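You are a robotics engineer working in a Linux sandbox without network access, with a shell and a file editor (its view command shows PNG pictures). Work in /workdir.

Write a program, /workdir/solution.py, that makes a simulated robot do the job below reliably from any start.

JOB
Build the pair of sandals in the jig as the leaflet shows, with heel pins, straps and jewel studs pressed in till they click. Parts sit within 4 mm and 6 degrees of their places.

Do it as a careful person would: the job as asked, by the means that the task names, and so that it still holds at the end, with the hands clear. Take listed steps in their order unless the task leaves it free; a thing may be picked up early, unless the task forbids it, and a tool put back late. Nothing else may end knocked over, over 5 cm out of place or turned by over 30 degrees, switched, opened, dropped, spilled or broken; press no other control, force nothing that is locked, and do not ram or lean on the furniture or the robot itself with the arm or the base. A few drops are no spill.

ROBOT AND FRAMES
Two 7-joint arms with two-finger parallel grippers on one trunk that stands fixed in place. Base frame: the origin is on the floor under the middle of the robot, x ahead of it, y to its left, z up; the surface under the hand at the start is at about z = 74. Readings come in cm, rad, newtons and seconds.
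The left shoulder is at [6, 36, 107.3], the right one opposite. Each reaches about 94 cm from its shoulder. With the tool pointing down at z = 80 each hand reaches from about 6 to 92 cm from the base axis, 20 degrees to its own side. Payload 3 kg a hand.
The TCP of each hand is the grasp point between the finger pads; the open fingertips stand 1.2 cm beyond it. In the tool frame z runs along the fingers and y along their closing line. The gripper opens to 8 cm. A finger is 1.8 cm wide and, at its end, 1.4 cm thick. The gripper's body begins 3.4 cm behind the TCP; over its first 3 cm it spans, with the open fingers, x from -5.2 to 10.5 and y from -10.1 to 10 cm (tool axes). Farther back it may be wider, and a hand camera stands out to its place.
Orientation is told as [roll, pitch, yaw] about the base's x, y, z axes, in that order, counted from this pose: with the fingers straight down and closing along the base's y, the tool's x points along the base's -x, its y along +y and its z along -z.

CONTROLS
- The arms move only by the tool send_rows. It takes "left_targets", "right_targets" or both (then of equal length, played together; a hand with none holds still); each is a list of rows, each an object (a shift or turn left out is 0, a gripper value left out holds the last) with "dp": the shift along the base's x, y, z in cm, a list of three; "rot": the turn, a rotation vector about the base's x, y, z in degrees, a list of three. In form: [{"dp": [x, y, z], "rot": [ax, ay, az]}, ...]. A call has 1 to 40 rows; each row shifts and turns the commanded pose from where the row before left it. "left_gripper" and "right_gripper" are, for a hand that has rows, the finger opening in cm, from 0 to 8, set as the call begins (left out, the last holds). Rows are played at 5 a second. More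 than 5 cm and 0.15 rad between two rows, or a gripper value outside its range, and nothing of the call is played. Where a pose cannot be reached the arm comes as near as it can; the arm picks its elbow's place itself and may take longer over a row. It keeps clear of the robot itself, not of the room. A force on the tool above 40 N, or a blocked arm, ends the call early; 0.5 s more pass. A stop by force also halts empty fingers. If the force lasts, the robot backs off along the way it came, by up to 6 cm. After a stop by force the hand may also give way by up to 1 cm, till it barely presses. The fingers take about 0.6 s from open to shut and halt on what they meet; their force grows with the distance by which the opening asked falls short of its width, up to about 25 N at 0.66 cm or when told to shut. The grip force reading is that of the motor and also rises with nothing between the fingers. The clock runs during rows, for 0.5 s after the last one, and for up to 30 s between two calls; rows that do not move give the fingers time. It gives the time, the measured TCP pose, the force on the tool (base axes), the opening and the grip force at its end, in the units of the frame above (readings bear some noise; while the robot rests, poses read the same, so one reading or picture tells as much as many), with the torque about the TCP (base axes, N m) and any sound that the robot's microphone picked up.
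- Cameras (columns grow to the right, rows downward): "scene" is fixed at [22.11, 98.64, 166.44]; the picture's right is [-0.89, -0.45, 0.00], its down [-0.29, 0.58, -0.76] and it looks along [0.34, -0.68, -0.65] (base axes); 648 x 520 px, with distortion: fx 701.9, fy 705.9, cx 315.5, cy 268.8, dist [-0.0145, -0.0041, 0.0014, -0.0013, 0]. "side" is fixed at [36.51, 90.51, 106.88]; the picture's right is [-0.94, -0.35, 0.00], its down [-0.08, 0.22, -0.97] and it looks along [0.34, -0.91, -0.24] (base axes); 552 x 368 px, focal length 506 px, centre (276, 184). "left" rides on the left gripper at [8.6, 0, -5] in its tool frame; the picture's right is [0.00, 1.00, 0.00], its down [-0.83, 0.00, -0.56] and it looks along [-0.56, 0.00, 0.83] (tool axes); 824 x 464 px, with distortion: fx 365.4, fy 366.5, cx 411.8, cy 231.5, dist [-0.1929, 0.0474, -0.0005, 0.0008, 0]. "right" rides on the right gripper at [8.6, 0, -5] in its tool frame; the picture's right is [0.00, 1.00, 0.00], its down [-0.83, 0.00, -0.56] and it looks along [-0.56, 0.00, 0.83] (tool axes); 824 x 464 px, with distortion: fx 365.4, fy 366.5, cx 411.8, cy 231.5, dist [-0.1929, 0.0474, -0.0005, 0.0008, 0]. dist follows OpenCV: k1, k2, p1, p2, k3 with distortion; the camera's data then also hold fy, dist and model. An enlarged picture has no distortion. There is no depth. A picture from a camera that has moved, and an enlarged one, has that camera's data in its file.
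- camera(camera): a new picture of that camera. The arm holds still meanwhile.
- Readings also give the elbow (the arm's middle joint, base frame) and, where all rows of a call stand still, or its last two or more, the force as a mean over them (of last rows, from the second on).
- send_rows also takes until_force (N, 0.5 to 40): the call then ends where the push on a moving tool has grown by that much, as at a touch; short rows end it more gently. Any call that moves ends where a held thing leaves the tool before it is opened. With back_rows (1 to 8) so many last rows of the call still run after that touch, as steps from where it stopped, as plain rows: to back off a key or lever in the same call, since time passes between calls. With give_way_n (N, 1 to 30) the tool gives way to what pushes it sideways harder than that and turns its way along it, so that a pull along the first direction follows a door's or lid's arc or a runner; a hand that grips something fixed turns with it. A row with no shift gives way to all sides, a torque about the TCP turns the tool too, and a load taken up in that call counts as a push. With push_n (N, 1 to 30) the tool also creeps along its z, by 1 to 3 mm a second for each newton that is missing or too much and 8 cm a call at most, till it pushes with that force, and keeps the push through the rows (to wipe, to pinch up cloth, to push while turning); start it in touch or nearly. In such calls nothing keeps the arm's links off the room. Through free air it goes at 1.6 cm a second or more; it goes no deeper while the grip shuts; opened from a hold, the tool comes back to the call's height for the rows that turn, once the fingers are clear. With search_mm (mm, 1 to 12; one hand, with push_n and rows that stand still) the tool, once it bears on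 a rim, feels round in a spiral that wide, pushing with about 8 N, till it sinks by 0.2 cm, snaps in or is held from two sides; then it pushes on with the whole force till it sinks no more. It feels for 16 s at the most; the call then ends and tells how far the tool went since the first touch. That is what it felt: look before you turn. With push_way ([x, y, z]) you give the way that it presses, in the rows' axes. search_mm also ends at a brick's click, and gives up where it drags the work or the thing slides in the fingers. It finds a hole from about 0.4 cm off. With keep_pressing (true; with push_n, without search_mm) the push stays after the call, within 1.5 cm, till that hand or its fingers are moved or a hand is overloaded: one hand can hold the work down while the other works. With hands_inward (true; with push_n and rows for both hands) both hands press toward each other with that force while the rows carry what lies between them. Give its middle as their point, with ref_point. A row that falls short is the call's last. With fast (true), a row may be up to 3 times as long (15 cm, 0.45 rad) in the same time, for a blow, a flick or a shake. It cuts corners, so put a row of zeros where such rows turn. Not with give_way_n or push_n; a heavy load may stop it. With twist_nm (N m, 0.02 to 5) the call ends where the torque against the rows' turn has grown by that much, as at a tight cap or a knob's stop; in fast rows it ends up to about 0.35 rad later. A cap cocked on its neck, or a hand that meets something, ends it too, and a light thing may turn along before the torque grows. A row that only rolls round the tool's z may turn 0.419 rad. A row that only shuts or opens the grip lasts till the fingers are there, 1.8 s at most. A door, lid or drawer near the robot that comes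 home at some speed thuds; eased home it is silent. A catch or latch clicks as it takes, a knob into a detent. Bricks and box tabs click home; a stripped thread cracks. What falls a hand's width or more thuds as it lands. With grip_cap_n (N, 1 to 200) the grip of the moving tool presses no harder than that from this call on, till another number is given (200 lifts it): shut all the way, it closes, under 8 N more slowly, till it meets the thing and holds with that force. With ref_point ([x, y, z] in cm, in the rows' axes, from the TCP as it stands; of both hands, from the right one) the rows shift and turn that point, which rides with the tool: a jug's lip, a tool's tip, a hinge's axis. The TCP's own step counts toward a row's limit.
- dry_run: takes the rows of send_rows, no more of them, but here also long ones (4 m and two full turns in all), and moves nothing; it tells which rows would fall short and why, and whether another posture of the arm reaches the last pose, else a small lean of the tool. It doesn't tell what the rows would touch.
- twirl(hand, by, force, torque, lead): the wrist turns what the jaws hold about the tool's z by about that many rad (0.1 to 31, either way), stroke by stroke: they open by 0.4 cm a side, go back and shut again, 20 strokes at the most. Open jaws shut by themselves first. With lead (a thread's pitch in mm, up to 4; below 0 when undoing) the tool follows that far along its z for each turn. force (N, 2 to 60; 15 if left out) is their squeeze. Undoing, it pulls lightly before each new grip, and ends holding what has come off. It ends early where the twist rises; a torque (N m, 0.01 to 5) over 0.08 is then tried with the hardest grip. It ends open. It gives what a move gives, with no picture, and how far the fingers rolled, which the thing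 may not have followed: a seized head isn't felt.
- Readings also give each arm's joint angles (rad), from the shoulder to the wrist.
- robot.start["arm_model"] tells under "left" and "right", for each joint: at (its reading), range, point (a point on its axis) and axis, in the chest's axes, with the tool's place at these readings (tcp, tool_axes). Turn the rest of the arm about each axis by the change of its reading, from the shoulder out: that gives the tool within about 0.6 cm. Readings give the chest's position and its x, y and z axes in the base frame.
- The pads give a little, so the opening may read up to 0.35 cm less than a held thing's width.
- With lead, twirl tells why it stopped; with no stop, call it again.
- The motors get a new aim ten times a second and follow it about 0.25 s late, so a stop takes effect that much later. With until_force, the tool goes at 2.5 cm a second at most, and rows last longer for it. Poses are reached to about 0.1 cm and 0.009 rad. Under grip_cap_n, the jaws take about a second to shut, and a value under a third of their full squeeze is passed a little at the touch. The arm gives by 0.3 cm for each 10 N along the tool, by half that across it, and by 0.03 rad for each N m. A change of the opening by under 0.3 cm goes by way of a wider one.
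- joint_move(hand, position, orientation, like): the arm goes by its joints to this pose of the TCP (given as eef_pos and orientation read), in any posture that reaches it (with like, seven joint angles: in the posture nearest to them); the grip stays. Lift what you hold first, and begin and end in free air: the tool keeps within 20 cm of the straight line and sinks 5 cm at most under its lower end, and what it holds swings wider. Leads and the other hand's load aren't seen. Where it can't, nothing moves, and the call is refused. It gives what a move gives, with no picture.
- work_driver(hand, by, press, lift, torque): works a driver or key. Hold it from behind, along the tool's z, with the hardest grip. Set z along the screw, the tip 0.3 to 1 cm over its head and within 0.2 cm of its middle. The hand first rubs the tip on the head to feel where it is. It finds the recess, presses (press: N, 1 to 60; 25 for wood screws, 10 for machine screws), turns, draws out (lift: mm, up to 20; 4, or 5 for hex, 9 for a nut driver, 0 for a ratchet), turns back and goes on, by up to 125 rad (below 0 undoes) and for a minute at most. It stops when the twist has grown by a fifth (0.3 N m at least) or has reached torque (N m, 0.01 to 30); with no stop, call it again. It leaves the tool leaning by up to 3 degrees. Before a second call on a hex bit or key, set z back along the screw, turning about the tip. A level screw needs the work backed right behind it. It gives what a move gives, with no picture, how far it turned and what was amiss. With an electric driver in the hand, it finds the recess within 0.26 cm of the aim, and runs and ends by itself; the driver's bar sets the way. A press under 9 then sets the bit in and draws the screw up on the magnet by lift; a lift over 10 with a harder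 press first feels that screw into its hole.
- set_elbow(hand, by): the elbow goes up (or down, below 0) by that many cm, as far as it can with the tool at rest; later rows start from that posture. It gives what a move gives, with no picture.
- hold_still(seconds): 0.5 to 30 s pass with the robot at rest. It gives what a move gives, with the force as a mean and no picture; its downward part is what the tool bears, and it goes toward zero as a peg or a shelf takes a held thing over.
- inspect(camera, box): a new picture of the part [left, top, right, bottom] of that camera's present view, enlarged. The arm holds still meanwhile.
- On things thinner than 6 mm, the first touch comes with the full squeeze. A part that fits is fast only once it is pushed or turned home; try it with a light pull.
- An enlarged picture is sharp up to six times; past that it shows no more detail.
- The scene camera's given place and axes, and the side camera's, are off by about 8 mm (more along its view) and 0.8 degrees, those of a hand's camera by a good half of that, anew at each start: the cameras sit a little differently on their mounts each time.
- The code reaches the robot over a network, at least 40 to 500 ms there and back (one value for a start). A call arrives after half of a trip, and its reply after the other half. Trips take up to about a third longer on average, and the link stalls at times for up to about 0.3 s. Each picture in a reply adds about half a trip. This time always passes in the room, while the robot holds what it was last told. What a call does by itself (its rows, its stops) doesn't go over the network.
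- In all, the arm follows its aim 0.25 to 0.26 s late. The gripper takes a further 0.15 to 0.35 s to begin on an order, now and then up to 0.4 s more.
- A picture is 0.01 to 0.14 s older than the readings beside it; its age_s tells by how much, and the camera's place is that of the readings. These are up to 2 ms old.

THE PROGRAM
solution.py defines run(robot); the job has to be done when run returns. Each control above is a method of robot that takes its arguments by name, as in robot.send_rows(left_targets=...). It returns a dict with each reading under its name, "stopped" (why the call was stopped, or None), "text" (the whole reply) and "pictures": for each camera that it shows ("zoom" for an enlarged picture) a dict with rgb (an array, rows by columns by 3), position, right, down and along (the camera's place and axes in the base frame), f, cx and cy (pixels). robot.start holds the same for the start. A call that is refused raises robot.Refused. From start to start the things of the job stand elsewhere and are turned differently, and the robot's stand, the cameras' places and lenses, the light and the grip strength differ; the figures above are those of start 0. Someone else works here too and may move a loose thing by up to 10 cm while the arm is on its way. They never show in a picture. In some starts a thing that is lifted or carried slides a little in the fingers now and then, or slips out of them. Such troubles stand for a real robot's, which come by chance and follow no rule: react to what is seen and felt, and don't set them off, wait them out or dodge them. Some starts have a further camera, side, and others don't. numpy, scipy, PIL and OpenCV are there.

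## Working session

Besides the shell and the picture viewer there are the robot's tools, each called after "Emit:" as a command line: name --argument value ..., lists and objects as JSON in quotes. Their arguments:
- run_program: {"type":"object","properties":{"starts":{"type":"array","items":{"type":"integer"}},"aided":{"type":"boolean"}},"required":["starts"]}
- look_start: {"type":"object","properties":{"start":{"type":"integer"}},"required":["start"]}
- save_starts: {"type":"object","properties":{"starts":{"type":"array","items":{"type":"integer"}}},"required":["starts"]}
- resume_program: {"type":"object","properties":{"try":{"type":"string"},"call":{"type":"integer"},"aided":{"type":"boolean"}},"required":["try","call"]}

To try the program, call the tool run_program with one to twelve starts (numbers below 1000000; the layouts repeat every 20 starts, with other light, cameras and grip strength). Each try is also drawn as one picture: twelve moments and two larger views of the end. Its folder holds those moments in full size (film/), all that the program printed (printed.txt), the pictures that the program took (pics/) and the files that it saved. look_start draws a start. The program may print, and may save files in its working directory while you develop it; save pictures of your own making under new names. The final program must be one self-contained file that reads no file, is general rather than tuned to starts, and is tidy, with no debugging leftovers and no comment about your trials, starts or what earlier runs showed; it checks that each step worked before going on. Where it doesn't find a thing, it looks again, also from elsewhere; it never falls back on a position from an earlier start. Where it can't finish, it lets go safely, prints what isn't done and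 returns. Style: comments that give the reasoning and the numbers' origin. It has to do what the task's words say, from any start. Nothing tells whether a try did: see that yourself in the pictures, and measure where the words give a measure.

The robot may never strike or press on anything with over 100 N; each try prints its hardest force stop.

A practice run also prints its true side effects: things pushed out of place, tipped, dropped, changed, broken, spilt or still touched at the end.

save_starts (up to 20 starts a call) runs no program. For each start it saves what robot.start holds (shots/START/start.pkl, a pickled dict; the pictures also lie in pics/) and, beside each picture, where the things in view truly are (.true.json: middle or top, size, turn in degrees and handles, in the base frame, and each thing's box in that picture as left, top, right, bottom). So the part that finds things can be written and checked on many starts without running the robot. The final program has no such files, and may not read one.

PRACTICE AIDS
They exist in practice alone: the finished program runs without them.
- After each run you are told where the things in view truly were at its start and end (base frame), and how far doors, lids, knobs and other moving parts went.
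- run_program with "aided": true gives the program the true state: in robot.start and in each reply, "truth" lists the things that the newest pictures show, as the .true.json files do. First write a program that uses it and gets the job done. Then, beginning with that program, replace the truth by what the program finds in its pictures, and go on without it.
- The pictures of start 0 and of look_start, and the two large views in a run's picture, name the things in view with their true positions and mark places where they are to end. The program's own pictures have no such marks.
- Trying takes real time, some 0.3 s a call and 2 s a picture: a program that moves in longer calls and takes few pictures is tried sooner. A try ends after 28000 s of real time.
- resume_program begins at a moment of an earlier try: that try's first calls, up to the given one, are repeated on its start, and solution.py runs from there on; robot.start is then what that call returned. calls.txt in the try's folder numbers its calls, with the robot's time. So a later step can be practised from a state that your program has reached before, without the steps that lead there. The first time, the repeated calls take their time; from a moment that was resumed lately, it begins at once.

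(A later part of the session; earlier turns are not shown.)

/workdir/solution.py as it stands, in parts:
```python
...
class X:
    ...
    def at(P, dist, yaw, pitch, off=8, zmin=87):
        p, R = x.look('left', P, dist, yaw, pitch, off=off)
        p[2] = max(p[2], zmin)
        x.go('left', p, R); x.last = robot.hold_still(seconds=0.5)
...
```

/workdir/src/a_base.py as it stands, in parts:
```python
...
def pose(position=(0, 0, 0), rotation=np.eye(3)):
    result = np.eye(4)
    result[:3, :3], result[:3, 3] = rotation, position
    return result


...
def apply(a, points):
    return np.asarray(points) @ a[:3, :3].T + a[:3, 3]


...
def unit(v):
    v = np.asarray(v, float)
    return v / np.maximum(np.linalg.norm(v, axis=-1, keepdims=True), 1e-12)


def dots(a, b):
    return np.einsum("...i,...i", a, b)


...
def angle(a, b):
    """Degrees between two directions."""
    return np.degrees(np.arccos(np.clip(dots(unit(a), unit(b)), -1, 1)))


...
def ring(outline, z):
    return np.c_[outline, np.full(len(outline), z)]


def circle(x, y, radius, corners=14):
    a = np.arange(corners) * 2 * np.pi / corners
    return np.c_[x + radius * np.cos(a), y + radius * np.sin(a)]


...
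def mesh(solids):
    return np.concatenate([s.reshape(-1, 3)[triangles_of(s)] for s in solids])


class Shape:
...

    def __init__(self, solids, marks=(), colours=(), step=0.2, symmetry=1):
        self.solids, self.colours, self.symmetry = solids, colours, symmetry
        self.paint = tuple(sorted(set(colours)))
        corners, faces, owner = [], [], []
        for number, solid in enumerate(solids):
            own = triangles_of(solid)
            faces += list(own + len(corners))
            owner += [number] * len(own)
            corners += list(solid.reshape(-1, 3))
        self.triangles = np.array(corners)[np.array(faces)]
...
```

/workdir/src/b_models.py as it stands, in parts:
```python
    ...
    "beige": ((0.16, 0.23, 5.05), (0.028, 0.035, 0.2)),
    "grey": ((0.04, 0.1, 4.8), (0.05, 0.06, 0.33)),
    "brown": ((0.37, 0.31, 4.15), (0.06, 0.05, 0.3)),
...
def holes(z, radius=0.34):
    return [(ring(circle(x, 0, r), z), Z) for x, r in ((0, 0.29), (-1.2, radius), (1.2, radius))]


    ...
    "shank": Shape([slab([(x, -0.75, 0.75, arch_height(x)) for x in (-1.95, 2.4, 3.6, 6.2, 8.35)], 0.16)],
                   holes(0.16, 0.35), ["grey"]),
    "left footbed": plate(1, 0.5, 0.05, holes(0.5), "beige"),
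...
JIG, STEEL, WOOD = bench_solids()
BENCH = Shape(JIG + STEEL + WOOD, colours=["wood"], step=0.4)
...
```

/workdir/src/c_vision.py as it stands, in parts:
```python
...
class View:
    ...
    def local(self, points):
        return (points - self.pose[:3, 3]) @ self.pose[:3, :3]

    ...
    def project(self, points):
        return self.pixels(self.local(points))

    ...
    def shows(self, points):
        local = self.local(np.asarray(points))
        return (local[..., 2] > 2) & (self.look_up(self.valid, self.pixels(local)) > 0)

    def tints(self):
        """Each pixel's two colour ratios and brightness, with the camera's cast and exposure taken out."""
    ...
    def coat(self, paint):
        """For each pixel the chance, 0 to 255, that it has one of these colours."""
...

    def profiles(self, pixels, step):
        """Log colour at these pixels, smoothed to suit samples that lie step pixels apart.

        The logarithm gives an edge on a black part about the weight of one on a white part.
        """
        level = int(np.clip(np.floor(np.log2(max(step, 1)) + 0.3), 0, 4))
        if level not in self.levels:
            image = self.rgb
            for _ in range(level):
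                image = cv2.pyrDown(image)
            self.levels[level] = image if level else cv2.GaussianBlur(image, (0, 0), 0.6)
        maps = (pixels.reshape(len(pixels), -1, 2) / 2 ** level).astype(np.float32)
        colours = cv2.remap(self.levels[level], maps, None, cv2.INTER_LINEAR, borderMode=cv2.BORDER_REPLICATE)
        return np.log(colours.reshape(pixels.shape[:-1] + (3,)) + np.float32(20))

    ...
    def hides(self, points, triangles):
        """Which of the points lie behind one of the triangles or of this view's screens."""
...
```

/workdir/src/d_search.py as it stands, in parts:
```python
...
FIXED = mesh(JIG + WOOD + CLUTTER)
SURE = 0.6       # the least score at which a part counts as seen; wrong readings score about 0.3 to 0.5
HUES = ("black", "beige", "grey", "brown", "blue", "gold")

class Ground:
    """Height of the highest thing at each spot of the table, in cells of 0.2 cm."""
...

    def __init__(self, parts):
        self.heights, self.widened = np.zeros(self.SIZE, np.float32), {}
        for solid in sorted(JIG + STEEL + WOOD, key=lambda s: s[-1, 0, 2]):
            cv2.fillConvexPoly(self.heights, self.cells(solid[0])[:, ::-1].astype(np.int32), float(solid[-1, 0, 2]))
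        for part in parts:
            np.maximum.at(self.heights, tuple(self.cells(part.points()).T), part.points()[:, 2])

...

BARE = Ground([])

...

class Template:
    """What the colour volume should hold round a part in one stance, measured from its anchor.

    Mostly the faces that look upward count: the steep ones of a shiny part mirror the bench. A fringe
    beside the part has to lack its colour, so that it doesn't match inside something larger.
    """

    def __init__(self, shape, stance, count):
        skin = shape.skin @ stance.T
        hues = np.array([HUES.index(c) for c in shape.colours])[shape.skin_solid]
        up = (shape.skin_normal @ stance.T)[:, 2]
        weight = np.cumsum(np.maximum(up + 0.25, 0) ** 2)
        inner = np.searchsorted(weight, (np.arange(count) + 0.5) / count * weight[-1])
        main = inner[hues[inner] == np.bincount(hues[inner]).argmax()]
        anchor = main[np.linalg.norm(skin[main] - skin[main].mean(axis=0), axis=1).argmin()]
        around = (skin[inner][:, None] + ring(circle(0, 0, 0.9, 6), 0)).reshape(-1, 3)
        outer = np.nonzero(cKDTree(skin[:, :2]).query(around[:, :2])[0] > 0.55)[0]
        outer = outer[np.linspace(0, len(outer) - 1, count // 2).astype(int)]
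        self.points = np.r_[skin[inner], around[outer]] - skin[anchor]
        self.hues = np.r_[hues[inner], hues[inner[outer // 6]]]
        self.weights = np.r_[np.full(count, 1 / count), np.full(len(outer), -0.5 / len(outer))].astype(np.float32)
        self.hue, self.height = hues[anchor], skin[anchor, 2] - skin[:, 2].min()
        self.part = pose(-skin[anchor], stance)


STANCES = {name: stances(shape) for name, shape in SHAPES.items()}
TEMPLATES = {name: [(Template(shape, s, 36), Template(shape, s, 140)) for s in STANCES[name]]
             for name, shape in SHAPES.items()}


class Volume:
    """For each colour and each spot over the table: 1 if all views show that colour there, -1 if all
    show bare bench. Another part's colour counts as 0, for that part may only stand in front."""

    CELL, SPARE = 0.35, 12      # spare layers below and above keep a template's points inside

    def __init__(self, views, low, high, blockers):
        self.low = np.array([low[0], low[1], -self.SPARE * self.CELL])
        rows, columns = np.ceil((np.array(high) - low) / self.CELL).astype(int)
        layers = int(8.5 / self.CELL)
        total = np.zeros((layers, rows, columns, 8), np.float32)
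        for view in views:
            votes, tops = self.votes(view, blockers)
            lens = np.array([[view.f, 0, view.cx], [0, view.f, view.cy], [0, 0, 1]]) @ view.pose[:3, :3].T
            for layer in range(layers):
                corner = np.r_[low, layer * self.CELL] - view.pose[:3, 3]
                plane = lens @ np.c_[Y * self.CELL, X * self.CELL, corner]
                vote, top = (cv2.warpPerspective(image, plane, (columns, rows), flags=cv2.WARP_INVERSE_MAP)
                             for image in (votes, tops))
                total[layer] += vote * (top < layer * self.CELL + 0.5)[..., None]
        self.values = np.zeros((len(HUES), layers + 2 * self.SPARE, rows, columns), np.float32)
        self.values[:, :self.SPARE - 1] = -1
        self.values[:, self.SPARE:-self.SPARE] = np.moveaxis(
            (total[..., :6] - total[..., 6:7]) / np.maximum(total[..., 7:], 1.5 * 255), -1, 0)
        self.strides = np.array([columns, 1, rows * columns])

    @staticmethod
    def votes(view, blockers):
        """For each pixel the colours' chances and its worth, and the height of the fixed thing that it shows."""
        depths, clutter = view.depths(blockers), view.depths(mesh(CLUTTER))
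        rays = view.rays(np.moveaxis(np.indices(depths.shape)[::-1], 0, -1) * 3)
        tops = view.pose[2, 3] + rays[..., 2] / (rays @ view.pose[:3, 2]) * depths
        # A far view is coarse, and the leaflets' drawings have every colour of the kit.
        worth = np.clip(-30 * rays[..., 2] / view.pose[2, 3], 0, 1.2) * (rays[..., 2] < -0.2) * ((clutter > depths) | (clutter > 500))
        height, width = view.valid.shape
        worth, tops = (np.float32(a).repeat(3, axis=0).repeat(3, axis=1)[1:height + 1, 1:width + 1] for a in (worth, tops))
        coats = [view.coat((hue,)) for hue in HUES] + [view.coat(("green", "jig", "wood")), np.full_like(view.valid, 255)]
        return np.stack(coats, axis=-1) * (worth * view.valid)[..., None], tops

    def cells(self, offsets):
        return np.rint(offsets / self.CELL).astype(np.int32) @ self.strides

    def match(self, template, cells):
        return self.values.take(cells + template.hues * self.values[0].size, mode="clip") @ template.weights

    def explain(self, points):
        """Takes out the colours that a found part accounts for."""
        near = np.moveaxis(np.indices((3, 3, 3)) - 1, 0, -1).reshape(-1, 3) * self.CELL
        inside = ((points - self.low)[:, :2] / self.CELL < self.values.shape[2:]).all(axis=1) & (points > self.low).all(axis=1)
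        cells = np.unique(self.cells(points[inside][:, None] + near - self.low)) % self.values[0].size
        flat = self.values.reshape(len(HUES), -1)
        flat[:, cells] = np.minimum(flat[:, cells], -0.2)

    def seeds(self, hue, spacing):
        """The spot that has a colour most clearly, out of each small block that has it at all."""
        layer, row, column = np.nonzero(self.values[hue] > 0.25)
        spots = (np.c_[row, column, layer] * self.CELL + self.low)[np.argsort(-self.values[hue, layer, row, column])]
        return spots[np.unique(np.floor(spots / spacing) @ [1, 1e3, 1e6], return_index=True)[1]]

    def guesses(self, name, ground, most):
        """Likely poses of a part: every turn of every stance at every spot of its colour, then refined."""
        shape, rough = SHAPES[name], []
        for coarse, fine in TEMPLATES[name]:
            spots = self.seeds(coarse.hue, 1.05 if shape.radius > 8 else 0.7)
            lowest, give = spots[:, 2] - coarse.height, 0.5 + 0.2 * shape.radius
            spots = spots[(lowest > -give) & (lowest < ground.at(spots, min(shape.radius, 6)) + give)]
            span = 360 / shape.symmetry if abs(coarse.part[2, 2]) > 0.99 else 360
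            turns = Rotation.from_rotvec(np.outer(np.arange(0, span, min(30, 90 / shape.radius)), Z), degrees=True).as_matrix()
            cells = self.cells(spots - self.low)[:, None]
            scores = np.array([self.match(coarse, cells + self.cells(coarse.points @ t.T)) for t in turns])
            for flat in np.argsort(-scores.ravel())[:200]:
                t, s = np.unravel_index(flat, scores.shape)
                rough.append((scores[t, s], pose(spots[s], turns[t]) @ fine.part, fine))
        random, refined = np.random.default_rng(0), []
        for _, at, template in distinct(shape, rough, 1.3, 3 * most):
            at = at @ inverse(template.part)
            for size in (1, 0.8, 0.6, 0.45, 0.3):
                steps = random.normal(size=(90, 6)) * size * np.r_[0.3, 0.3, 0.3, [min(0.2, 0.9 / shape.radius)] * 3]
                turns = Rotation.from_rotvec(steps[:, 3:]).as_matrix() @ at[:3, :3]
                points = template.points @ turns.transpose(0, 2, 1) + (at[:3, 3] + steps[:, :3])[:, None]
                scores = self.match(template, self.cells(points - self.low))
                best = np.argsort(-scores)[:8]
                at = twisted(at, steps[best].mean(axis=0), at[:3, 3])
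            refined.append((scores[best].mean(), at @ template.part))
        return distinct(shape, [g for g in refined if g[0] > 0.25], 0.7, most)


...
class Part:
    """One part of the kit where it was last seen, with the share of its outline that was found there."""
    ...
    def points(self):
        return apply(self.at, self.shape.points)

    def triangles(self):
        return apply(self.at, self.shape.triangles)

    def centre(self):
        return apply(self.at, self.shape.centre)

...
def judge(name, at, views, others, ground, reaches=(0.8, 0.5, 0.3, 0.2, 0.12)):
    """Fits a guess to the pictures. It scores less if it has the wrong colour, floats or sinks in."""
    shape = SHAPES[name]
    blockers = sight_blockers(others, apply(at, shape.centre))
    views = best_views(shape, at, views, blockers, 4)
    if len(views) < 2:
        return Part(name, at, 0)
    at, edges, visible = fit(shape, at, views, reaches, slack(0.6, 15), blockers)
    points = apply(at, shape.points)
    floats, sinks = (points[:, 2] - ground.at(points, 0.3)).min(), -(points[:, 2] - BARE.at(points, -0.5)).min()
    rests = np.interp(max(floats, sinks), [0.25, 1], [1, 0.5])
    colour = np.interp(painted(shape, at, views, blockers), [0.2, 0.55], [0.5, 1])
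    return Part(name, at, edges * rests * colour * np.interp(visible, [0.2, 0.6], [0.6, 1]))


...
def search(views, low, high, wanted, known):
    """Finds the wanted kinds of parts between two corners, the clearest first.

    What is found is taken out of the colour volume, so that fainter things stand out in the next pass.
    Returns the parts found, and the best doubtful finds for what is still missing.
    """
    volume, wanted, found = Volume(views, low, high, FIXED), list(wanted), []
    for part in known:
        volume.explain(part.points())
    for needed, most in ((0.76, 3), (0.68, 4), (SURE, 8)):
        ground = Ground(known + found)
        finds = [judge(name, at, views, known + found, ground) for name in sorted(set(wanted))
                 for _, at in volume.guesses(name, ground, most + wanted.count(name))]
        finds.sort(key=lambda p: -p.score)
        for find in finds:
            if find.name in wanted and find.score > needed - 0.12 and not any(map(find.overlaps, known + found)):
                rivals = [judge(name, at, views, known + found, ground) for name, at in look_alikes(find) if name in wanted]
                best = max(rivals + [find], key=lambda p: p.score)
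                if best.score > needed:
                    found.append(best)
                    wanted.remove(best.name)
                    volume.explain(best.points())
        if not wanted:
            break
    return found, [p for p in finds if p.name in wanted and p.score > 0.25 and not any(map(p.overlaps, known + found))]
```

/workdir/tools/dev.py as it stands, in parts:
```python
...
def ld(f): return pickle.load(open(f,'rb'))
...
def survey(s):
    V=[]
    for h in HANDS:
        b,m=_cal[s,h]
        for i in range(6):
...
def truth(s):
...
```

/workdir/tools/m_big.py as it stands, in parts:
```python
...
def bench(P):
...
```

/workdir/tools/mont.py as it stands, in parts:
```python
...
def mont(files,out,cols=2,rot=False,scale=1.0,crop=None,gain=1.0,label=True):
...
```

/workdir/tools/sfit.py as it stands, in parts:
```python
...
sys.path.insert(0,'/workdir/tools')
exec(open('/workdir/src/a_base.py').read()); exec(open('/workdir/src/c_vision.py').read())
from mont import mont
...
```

View /workdir/view/a.png

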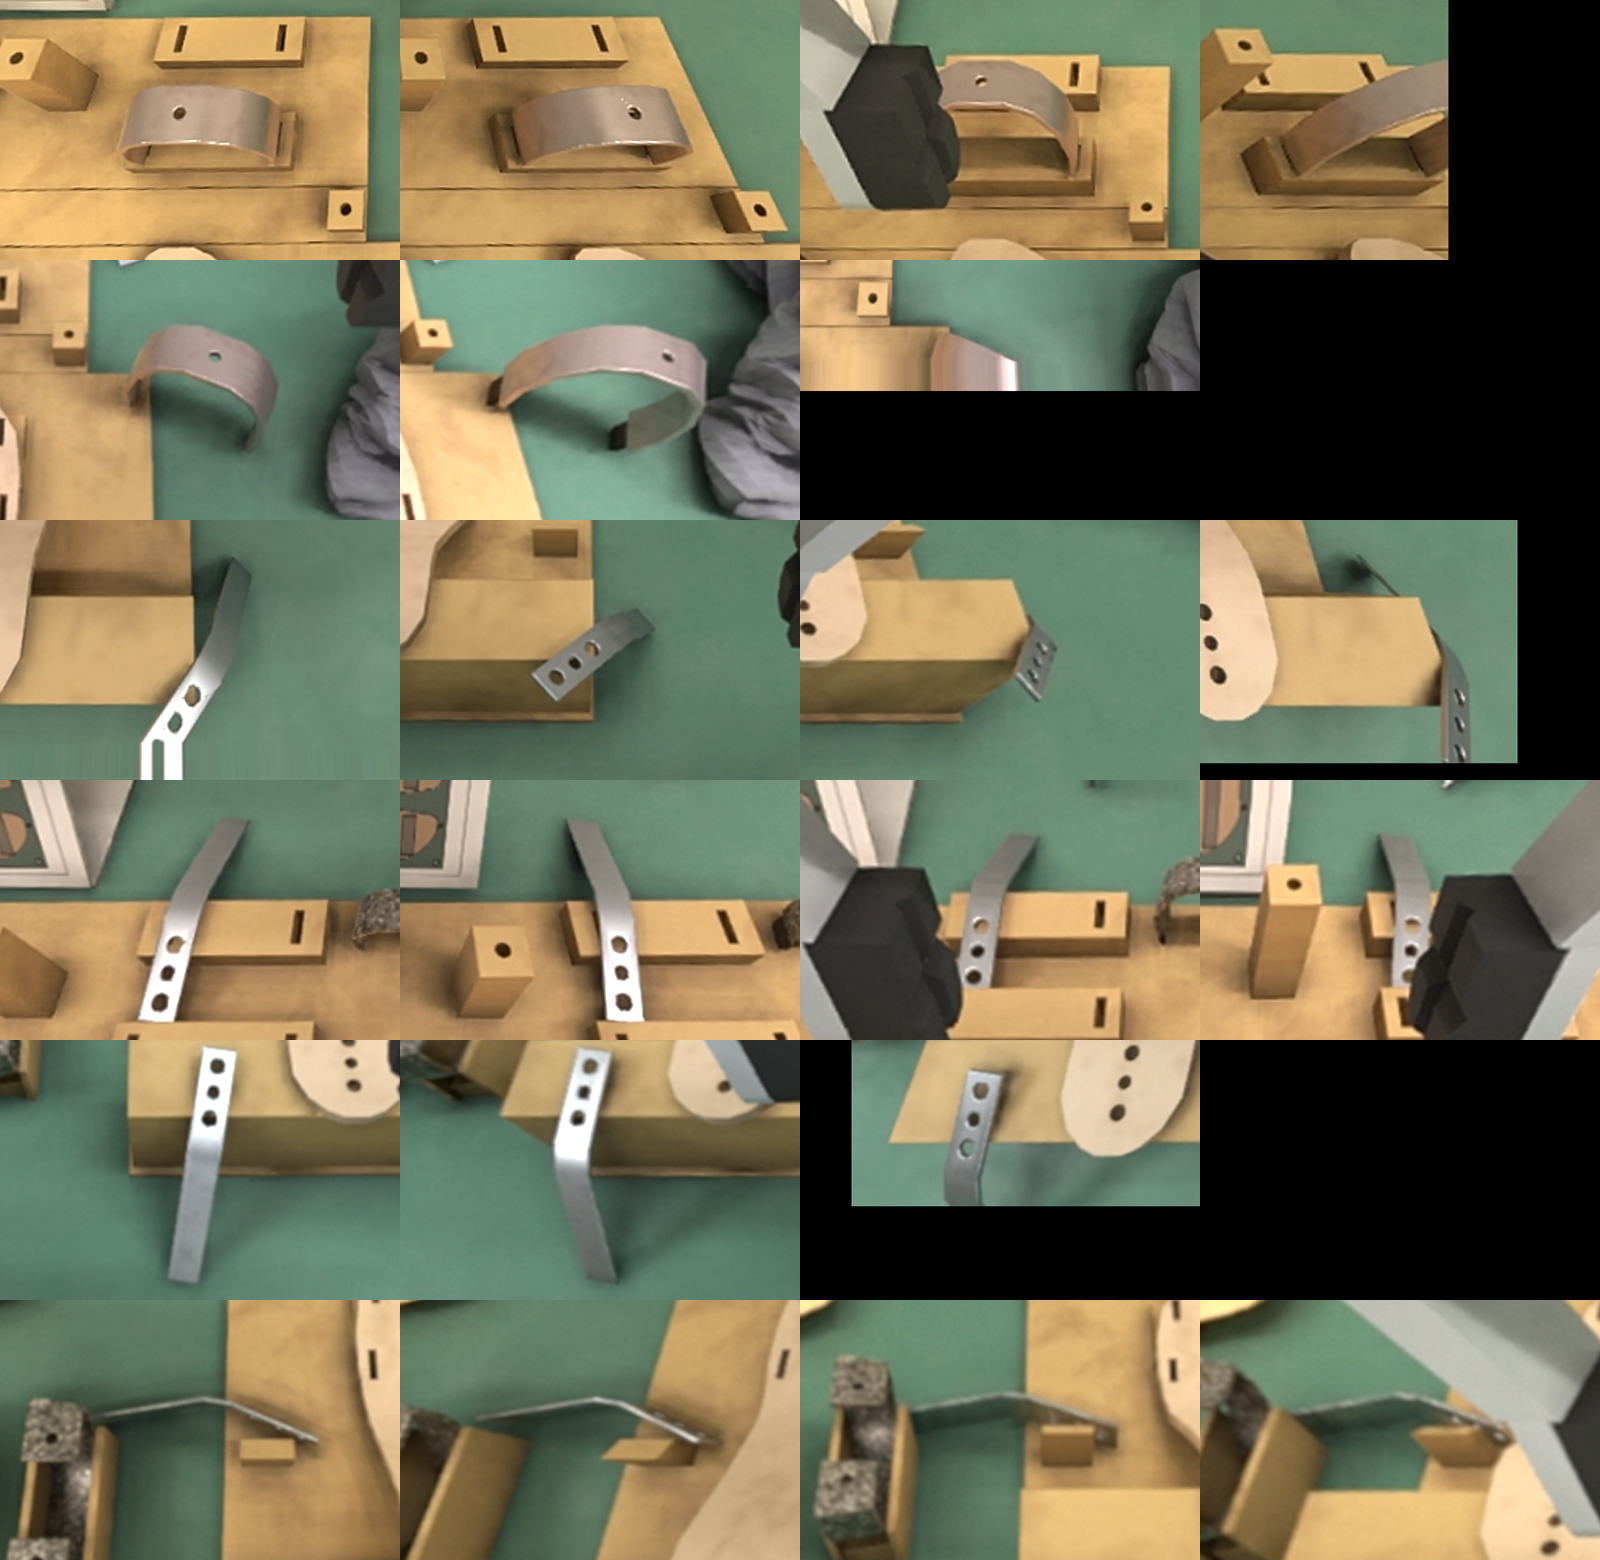

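```bash
cd /workdir/tools; cat > t_col2.py <<'E'
from dev import *
S={}
for s in range(0,20,2):
    V=survey(s); F=[Part(*p) for p in ld('/workdir/view/found%d.pkl'%s)]; T=[v.tints() for v in V]
    for p in F:
        if p.name not in('tall strap','low strap','shank','heel','stud') or p.score<.62: continue
        sh=p.shape; n=sh.skin_normal@p.at[:3,:3].T; pts=apply(p.at,sh.skin)+.03*n
        for v,t in zip(V,T):
            f=dots(n,unit(v.pose[:3,3]-pts)); i=np.nonzero((f>.4)&v.shows(pts))[0]
            if len(i)<5: continue
            i=i[~v.hides(pts[i],np.concatenate([FIXED,p.triangles()]))]; uv=np.rint(v.project(pts[i])).astype(int)
            for j,u in zip(i,uv): S.setdefault((p.name,sh.colours[sh.skin_solid[j]],'up' if n[j,2]>.85 else 'mid' if n[j,2]>.4 else 'side'),[]).append(t[u[1],u[0]])
for k in sorted(S): print(k,len(S[k]),*[np.percentile(np.array(S[k])[:,c],[10,50,90]).round(2) for c in range(3)])
E
python t_col2.py
```

```text
('heel', 'black', 'mid') 494 [0.04 0.07 0.09] [0.08 0.11 0.14] [3.8  4.02 4.48]
('heel', 'black', 'side') 699 [0.04 0.06 0.09] [0.08 0.1  0.13] [3.6  3.88 4.44]
('heel', 'black', 'up') 96 [0.04 0.06 0.09] [0.08 0.1  0.13] [3.97 4.42 4.66]
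('heel', 'grey', 'side') 9870 [-0.11  0.19  0.22] [0.17 0.3  0.35] [4.22 4.46 4.65]
('heel', 'grey', 'up') 20770 [0.04 0.05 0.07] [0.07 0.08 0.11] [4.77 4.92 5.09]
('low strap', 'black', 'side') 1150 [-0.25 -0.08  0.23] [0.15 0.22 0.42] [3.   3.39 3.94]
('low strap', 'black', 'up') 39 [-0.06  0.03  0.2 ] [0.16 0.21 0.35] [3.42 3.73 3.97]
('low strap', 'grey', 'mid') 1969 [0.04 0.09 0.13] [0.14 0.17 0.22] [4.27 4.5  4.84]
('low strap', 'grey', 'side') 3658 [-0.07  0.05  0.2 ] [0.17 0.22 0.35] [3.7  4.11 4.43]
('low strap', 'grey', 'up') 4541 [0.05 0.09 0.11] [0.14 0.17 0.19] [4.38 4.54 4.78]
('shank', 'grey', 'mid') 690 [-0.04  0.01  0.04] [0.04 0.09 0.14] [4.46 4.64 4.81]
('shank', 'grey', 'side') 524 [-0.14 -0.02  0.14] [0.08 0.15 0.28] [4.06 4.44 4.75]
('shank', 'grey', 'up') 9132 [-0.04  0.01  0.04] [0.04 0.07 0.13] [4.47 4.75 5.21]
('stud', 'blue', 'mid') 1526 [-0.55 -0.34 -0.02] [-0.53 -0.43 -0.06] [4.24 4.39 4.59]
('stud', 'blue', 'side') 52 [0.09 0.15 0.17] [0.21 0.23 0.25] [4.54 4.96 5.02]
('stud', 'blue', 'up') 792 [-0.6  -0.47 -0.28] [-0.54 -0.49 -0.31] [4.36 4.47 4.56]
('stud', 'gold', 'mid') 1267 [-0.3   0.08  0.25] [-0.4   0.3   0.61] [4.19 4.49 4.92]
('stud', 'gold', 'side') 1910 [-0.12  0.06  0.25] [0.27 0.53 0.77] [3.83 4.15 4.68]
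('stud', 'gold', 'up') 1280 [-0.25  0.    0.28] [-0.35  0.03  0.7 ] [4.27 4.49 4.78]
('tall strap', 'black', 'side') 1023 [-0.23 -0.05  0.26] [0.16 0.24 0.47] [3.02 3.39 3.94]
('tall strap', 'black', 'up') 69 [-0.09  0.05  0.26] [0.15 0.21 0.36] [3.82 4.06 4.29]
('tall strap', 'grey', 'mid') 2844 [0.03 0.12 0.17] [0.08 0.13 0.18] [4.46 4.66 4.9 ]
('tall strap', 'grey', 'side') 6935 [-0.08  0.08  0.27] [0.14 0.21 0.36] [4.1  4.38 4.59]
('tall strap', 'grey', 'up') 7115 [0.07 0.12 0.13] [0.07 0.11 0.13] [4.64 4.78 5.09]
```

```bash
cd /workdir; python - <<'E'
s=open('/workdir/src/d_search.py').read()
a=s.index('class Template'); b=s.index('STANCES =')
s=s[:a]+'''class Template:
    """What the colour volume should hold round a part in one stance, measured from its anchor.

    Mostly the faces that look upward count: the steep ones of a shiny part mirror the bench. A fringe
    beside the part has to lack its colour, so that it doesn't match inside something larger. Polished
    steel may take on any colour, so there the upper edges count as much, and one of them is the anchor.
    """

    def __init__(self, shape, stance, count):
        skin = shape.skin @ stance.T
        hues = np.array([HUES.index(c) for c in shape.colours])[shape.skin_solid]
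        up = (shape.skin_normal @ stance.T)[:, 2]
        weight = np.cumsum(np.maximum(up + 0.25, 0) ** 2)
        inner = np.searchsorted(weight, (np.arange(count) + 0.5) / count * weight[-1])
        around = (skin[inner][:, None] + ring(circle(0, 0, 0.9, 6), 0)).reshape(-1, 3)
        outer = np.nonzero(cKDTree(skin[:, :2]).query(around[:, :2])[0] > 0.55)[0]
        outer = outer[np.linspace(0, len(outer) - 1, count // 2).astype(int)]
        points, self.hues = np.r_[skin[inner], around[outer]], np.r_[hues[inner], hues[inner[outer // 6]]]
        self.weights = np.float32([1 / count] * count + [-1 / count] * len(outer))
        self.hue = np.bincount(hues[inner]).argmax()
        if shape.polished:
            upper = shape.edge[shape.sharp & (np.maximum(shape.normal1 @ stance[2], shape.normal2 @ stance[2]) > 0.5)]
            upper = upper[np.linspace(0, len(upper) - 1, count).astype(int)] @ stance.T
            self.hue = HUES.index("edge")
            points, self.hues = np.r_[points, upper], np.r_[self.hues, [self.hue] * count]
            self.hues[count:count + len(outer)] = self.hue
            self.weights = np.r_[self.weights * np.repeat([0.3, 1], [count, len(outer)]), [0.7 / count] * count]
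        own = points[(self.hues == self.hue) & (self.weights > 0)]
        anchor = own[np.linalg.norm(own - own.mean(axis=0), axis=1).argmin()]
        self.points, self.height, self.part = points - anchor, anchor[2] - skin[:, 2].min(), pose(-anchor, stance)


'''+s[b:]
s=s.replace('"blue", "gold")','"blue", "gold", "edge")')
s=s.replace('''        self.values[:, self.SPARE:-self.SPARE] = np.moveaxis(
            (total[..., :6] - total[..., 6:7]) / np.maximum(total[..., 7:], 1.5 * 255), -1, 0)
        self.strides = np.array([columns, 1, rows * columns])
''','''        self.values[:, self.SPARE:-self.SPARE] = np.moveaxis(total[..., :7] / np.maximum(total[..., 7:], 1.5 * 255), -1, 0)
        self.strides = np.array([columns, 1, rows * columns])
        self.explain(BENCH.edge[BENCH.sharp], np.s_[-1:])
''')
s=s.replace('''        coats = [view.coat((hue,)) for hue in HUES] + [view.coat(("green", "jig", "wood")), np.full_like(view.valid, 255)]
''','''        bench = np.float32(view.coat(("green", "jig", "wood")))
        coats = [view.coat((hue,)) - bench for hue in HUES[:-1]]
        coats += [view.steps(0.8 * view.f / view.pose[2, 3], Volume.CELL) * 510 - 255, np.full_like(bench, 255)]
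''')
s=s.replace('def explain(self, points):','def explain(self, points, hues=np.s_[:]):').replace('flat[:, cells] = np.minimum(flat[:, cells], -0.2)','flat[hues, cells] = np.minimum(flat[hues, cells], -0.2)')
s=s.replace('for solid in sorted(JIG + STEEL + WOOD, key','for solid in sorted(solids, key').replace('def __init__(self, parts):\n        self.heights','def __init__(self, parts, solids=JIG + STEEL + WOOD):\n        self.heights')
s=s.replace('BARE = Ground([])','BARE = Ground([], JIG + [s for s in WOOD if s[0, :, 0].min() < 20 or s[0, 0, 2] == 0])     # less the holders, which have holes')
s=s.replace("[0.2, 0.55], [0.5, 1])","[0.2, 0.55], [0.9 if shape.polished else 0.5, 1])")
open('/workdir/src/d_search.py','w').write(s)
s=open('/workdir/src/c_vision.py').read()
s=s.replace('''    def profiles(self''','''    def steps(self, scale, within):
        """For each pixel, 0 to 1, whether a sharp step in colour lies near. scale is in pixels to a cm."""
        blur = max(0.6, 0.04 * scale)
        colours = np.log(cv2.GaussianBlur(self.rgb, (0, 0), blur) + np.float32(20))
        slope = np.hypot(cv2.Sobel(colours, -1, 1, 0), cv2.Sobel(colours, -1, 0, 1)).max(axis=2) * blur
        size = int(within * scale / 2) * 2 + 1
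        return cv2.dilate(np.clip(slope / 0.25 - 0.5, 0, 1), np.ones((size, size)))

    def profiles(self''')
open('/workdir/src/c_vision.py','w').write(s)
s=open('/workdir/src/a_base.py').read()
s=s.replace('step=0.2, symmetry=1):\n        self.solids, self.colours, self.symmetry = solids, colours, symmetry','step=0.2, symmetry=1, polished=False):\n        self.solids, self.colours, self.symmetry, self.polished = solids, colours, symmetry, polished')
open('/workdir/src/a_base.py','w').write(s)
s=open('/workdir/src/b_models.py').read()
s=s.replace('holes(0.16, 0.35), ["grey"])','holes(0.16, 0.35), ["grey"], polished=True)').replace('"grey": ((0.04, 0.1, 4.8), (0.05, 0.06, 0.33))','"grey": ((0.055, 0.11, 4.78), (0.05, 0.055, 0.33))')
open('/workdir/src/b_models.py','w').write(s)
E
cd tools; cat > t_sh.py <<'E'
from dev import *
ims=[]
for s in map(int,sys.argv[1:]):
    V=survey(s); T=truth(s); t=time.time(); F=[Part(*p) for p in ld('/workdir/view/found%d.pkl'%s) if p[0]!='shank']
    vol=Volume(V,(-20,-48),(47,48),FIXED); g=Ground(F)
    for p in F: vol.explain(p.points())
    n='shank'; t=time.time(); G=vol.guesses(n,g,6); line='%.1f'%(time.time()-t)
    for sc,at in G:
        p=judge(n,at,V,F,g); d=min([np.linalg.norm(p.centre()-x[1]) for x in T if x[0]==n] or [99])
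        line+=' | %.2f e%.2f d%.1f t%d'%(sc,p.score,d,angle(p.at[:3,2],Z))
    print(s,line)
    ims.append(np.clip(vol.values[-1].max(0)[::-1,::-1,None]*[255,255,255],0,255))
mont(ims,'/workdir/view/a.png',3,scale=2)
E
python t_sh.py 2 5 11 12 14 15
```

```text
2 3.1 | 0.52 e0.31 d7.1 t105 | 0.52 e0.18 d1.6 t108 | 0.51 e0.17 d33.6 t104 | 0.50 e0.19 d11.7 t86 | 0.49 e0.18 d10.3 t90 | 0.49 e0.19 d8.3 t89
5 2.7 | 0.68 e0.33 d5.8 t111 | 0.64 e0.20 d7.8 t105 | 0.58 e0.17 d7.3 t102 | 0.58 e0.19 d0.2 t95 | 0.58 e0.20 d1.2 t84 | 0.50 e0.16 d9.8 t98
11 3.1 | 0.57 e0.29 d3.4 t100 | 0.53 e0.16 d44.7 t77 | 0.53 e0.32 d43.8 t91 | 0.52 e0.13 d45.9 t79 | 0.47 e0.54 d1.1 t17 | 0.41 e0.21 d47.4 t147
12 2.4 | 0.63 e0.55 d1.1 t74 | 0.62 e0.24 d1.6 t75 | 0.62 e0.49 d0.4 t74 | 0.60 e0.18 d0.5 t77 | 0.59 e0.58 d0.8 t76 | 0.58 e0.34 d1.5 t91
14 3.0 | 0.69 e0.27 d34.1 t92 | 0.64 e0.32 d34.8 t96 | 0.63 e0.32 d35.6 t100 | 0.60 e0.20 d35.0 t106 | 0.60 e0.16 d32.5 t62 | 0.59 e0.16 d36.0 t102
15 2.9 | 0.75 e0.27 d0.8 t95 | 0.71 e0.23 d0.5 t83 | 0.54 e0.22 d46.1 t107 | 0.49 e0.21 d46.5 t112 | 0.46 e0.43 d41.4 t117 | 0.46 e0.14 d45.2 t97
```

View /workdir/view/a.png

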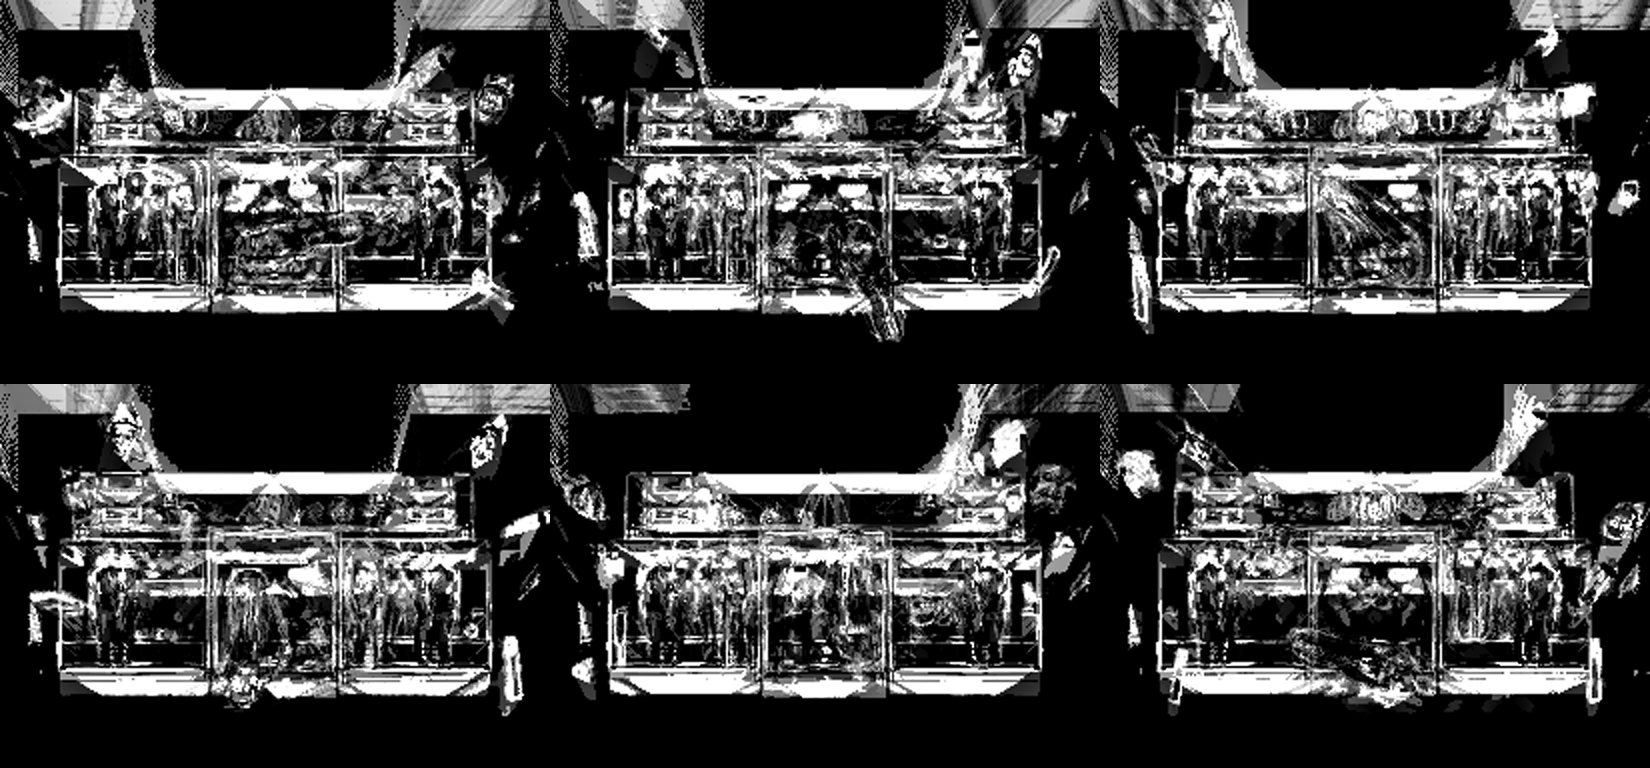

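```bash
cd /workdir; python - <<'E'
s=open('/workdir/src/d_search.py').read()
a=s.index('class Volume'); b=s.index('    def seeds')
s=s[:a]+'''class Volume:
    """For each colour and each spot over the table: 1 if all views show that colour there, -1 if all
    show bare bench. Another part's colour counts as 0, for that part may only stand in front, and so
    does whatever the bench or a known part accounts for."""

    CELL, SPARE = 0.35, 12      # spare layers below and above keep a template's points inside

    def __init__(self, views, low, high, known):
        self.low = np.array([low[0], low[1], -self.SPARE * self.CELL])
        rows, columns = np.ceil((np.array(high) - low) / self.CELL).astype(int)
        layers = int(8.5 / self.CELL)
        total = np.zeros((layers, rows, columns, len(HUES) + 1), np.float32)
        for view in views:
            votes, tops = self.votes(view, known)
            lens = np.array([[view.f, 0, view.cx], [0, view.f, view.cy], [0, 0, 1]]) @ view.pose[:3, :3].T
            for layer in range(layers):
                corner = np.r_[low, layer * self.CELL] - view.pose[:3, 3]
                plane = lens @ np.c_[Y * self.CELL, X * self.CELL, corner]
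                vote, top = (cv2.warpPerspective(image, plane, (columns, rows), flags=cv2.WARP_INVERSE_MAP)
                             for image in (votes, tops))
                total[layer] += vote * (top < layer * self.CELL + 0.5)[..., None]
        self.values = np.zeros((len(HUES), layers + 2 * self.SPARE, rows, columns), np.float32)
        self.values[:, :self.SPARE - 1] = -1
        self.values[:, self.SPARE:-self.SPARE] = np.moveaxis(total[..., :-1] / np.maximum(total[..., -1:], 1.5 * 255), -1, 0)
        self.strides = np.array([columns, 1, rows * columns])

    def votes(self, view, known):
        """For each pixel the colours' chances and its worth, and the height of the fixed thing that it shows."""
        depths, clutter = view.depths(FIXED), view.depths(mesh(CLUTTER))
        rays = view.rays(np.moveaxis(np.indices(depths.shape)[::-1], 0, -1) * 3)
        tops = view.pose[2, 3] + rays[..., 2] / (rays @ view.pose[:3, 2]) * depths
        # A far view is coarse, and the leaflets' drawings have every colour of the kit.
        plain = (clutter > depths) | (clutter > 500)
        worth = np.clip(-30 * rays[..., 2] / view.pose[2, 3], 0, 1.2) * (rays[..., 2] < -0.2) * ndimage.binary_erosion(plain, iterations=2)
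        height, width = view.valid.shape
        worth, tops = (np.float32(a).repeat(3, axis=0).repeat(3, axis=1)[1:height + 1, 1:width + 1] for a in (worth, tops))
        bench, scale = np.float32(view.coat(("green", "jig", "wood"))), 0.8 * view.f / view.pose[2, 3]
        coats = [view.coat((hue,)) - bench for hue in HUES[:-1]] + [view.steps(scale, self.CELL) * 510 - 255]
        margin = int(0.5 * scale) + 3
        for hues, cover in [((), view.cover(BENCH.corners[np.unique(BENCH.ends[BENCH.sharp], axis=0)], margin))] + [
                (part.shape.paint, view.cover([apply(part.at, part.shape.hull)], margin)) for part in known]:
            for hue in hues + ("edge",) if cover.any() else ():
                np.minimum(coats[HUES.index(hue)], -40, out=coats[HUES.index(hue)], where=cover)
        return np.stack(coats + [np.full_like(bench, 255)], axis=-1) * (worth * view.valid)[..., None], tops

    def cells(self, offsets):
        return np.rint(offsets / self.CELL).astype(np.int32) @ self.strides

    def match(self, template, cells):
        return self.values.take(cells + template.hues * self.values[0].size, mode="clip") @ template.weights

'''+s[b:]
s=s.replace('''    volume, wanted, found = Volume(views, low, high, FIXED), list(wanted), []
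    for part in known:
        volume.explain(part.points())
''','''    wanted, found = list(wanted), []
''').replace('        ground = Ground(known + found)\n','        volume, ground = Volume(views, low, high, known + found), Ground(known + found)\n').replace('                    volume.explain(best.points())\n','')
s=s.replace('''        shape, rough = SHAPES[name], []
''','''        shape, rough, random, refined = SHAPES[name], [], np.random.default_rng(0), []
''').replace('''        random, refined = np.random.default_rng(0), []
''','')
open('/workdir/src/d_search.py','w').write(s)
s=open('/workdir/src/c_vision.py').read()
s=s.replace('''    def profiles(self''','''    def cover(self, groups, margin):
        """The pixels in or near the convex outline of one of these groups of points."""
        mask = np.zeros_like(self.valid)
        for points in groups:
            outline = cv2.convexHull(np.rint(self.project(points)).astype(np.int32))
            if self.local(points)[:, 2].min() > 0.5:
                cv2.polylines(cv2.fillConvexPoly(mask, outline, 1), [outline], True, 1, margin)
        return mask > 0

    def profiles(self''')
open('/workdir/src/c_vision.py','w').write(s)
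E
cd tools; sed -i 's/Volume(V,(-20,-48),(47,48),FIXED)/Volume(V,(-20,-48),(47,48),F); print(time.time()-t)/; /vol.explain/d' t_sh.py
python t_sh.py 2 5 11 12 14 15
```

```text
6.13542628288269
2 0.6 | 0.60 e0.18 d1.9 t107 | 0.53 e0.17 d1.6 t108 | 0.52 e0.21 d1.8 t104 | 0.44 e0.20 d1.9 t103 | 0.40 e0.12 d3.4 t98 | 0.40 e0.15 d37.3 t83
5.57437539100647
5 0.6 | 0.51 e0.20 d40.8 t92 | 0.48 e0.17 d1.0 t91 | 0.48 e0.20 d41.0 t74 | 0.46 e0.20 d42.4 t80 | 0.44 e0.15 d0.8 t91 | 0.44 e0.36 d1.1 t102
6.054824590682983
11 0.7 | 0.58 e0.42 d3.3 t98 | 0.52 e0.30 d46.7 t109 | 0.47 e0.34 d46.9 t110 | 0.41 e0.39 d2.0 t4 | 0.36 e0.32 d3.5 t135 | 0.35 e0.16 d46.1 t130
5.795708417892456
12 0.6 | 0.62 e0.22 d0.3 t72 | 0.62 e0.23 d1.6 t76 | 0.61 e0.49 d0.4 t74 | 0.56 e0.19 d0.5 t77 | 0.55 e0.59 d0.9 t76 | 0.55 e0.25 d1.8 t78
5.550379753112793
14 1.0 | 0.67 e0.32 d34.8 t97 | 0.62 e0.37 d32.5 t111 | 0.62 e0.18 d35.0 t112 | 0.60 e0.29 d35.5 t95 | 0.56 e0.33 d33.2 t96 | 0.56 e0.21 d34.4 t112
6.314475059509277
15 1.0 | 0.71 e0.38 d0.8 t93 | 0.71 e0.17 d1.1 t81 | 0.68 e0.25 d0.5 t83 | 0.63 e0.32 d2.8 t84 | 0.59 e0.35 d41.3 t119 | 0.55 e0.26 d42.3 t109
```

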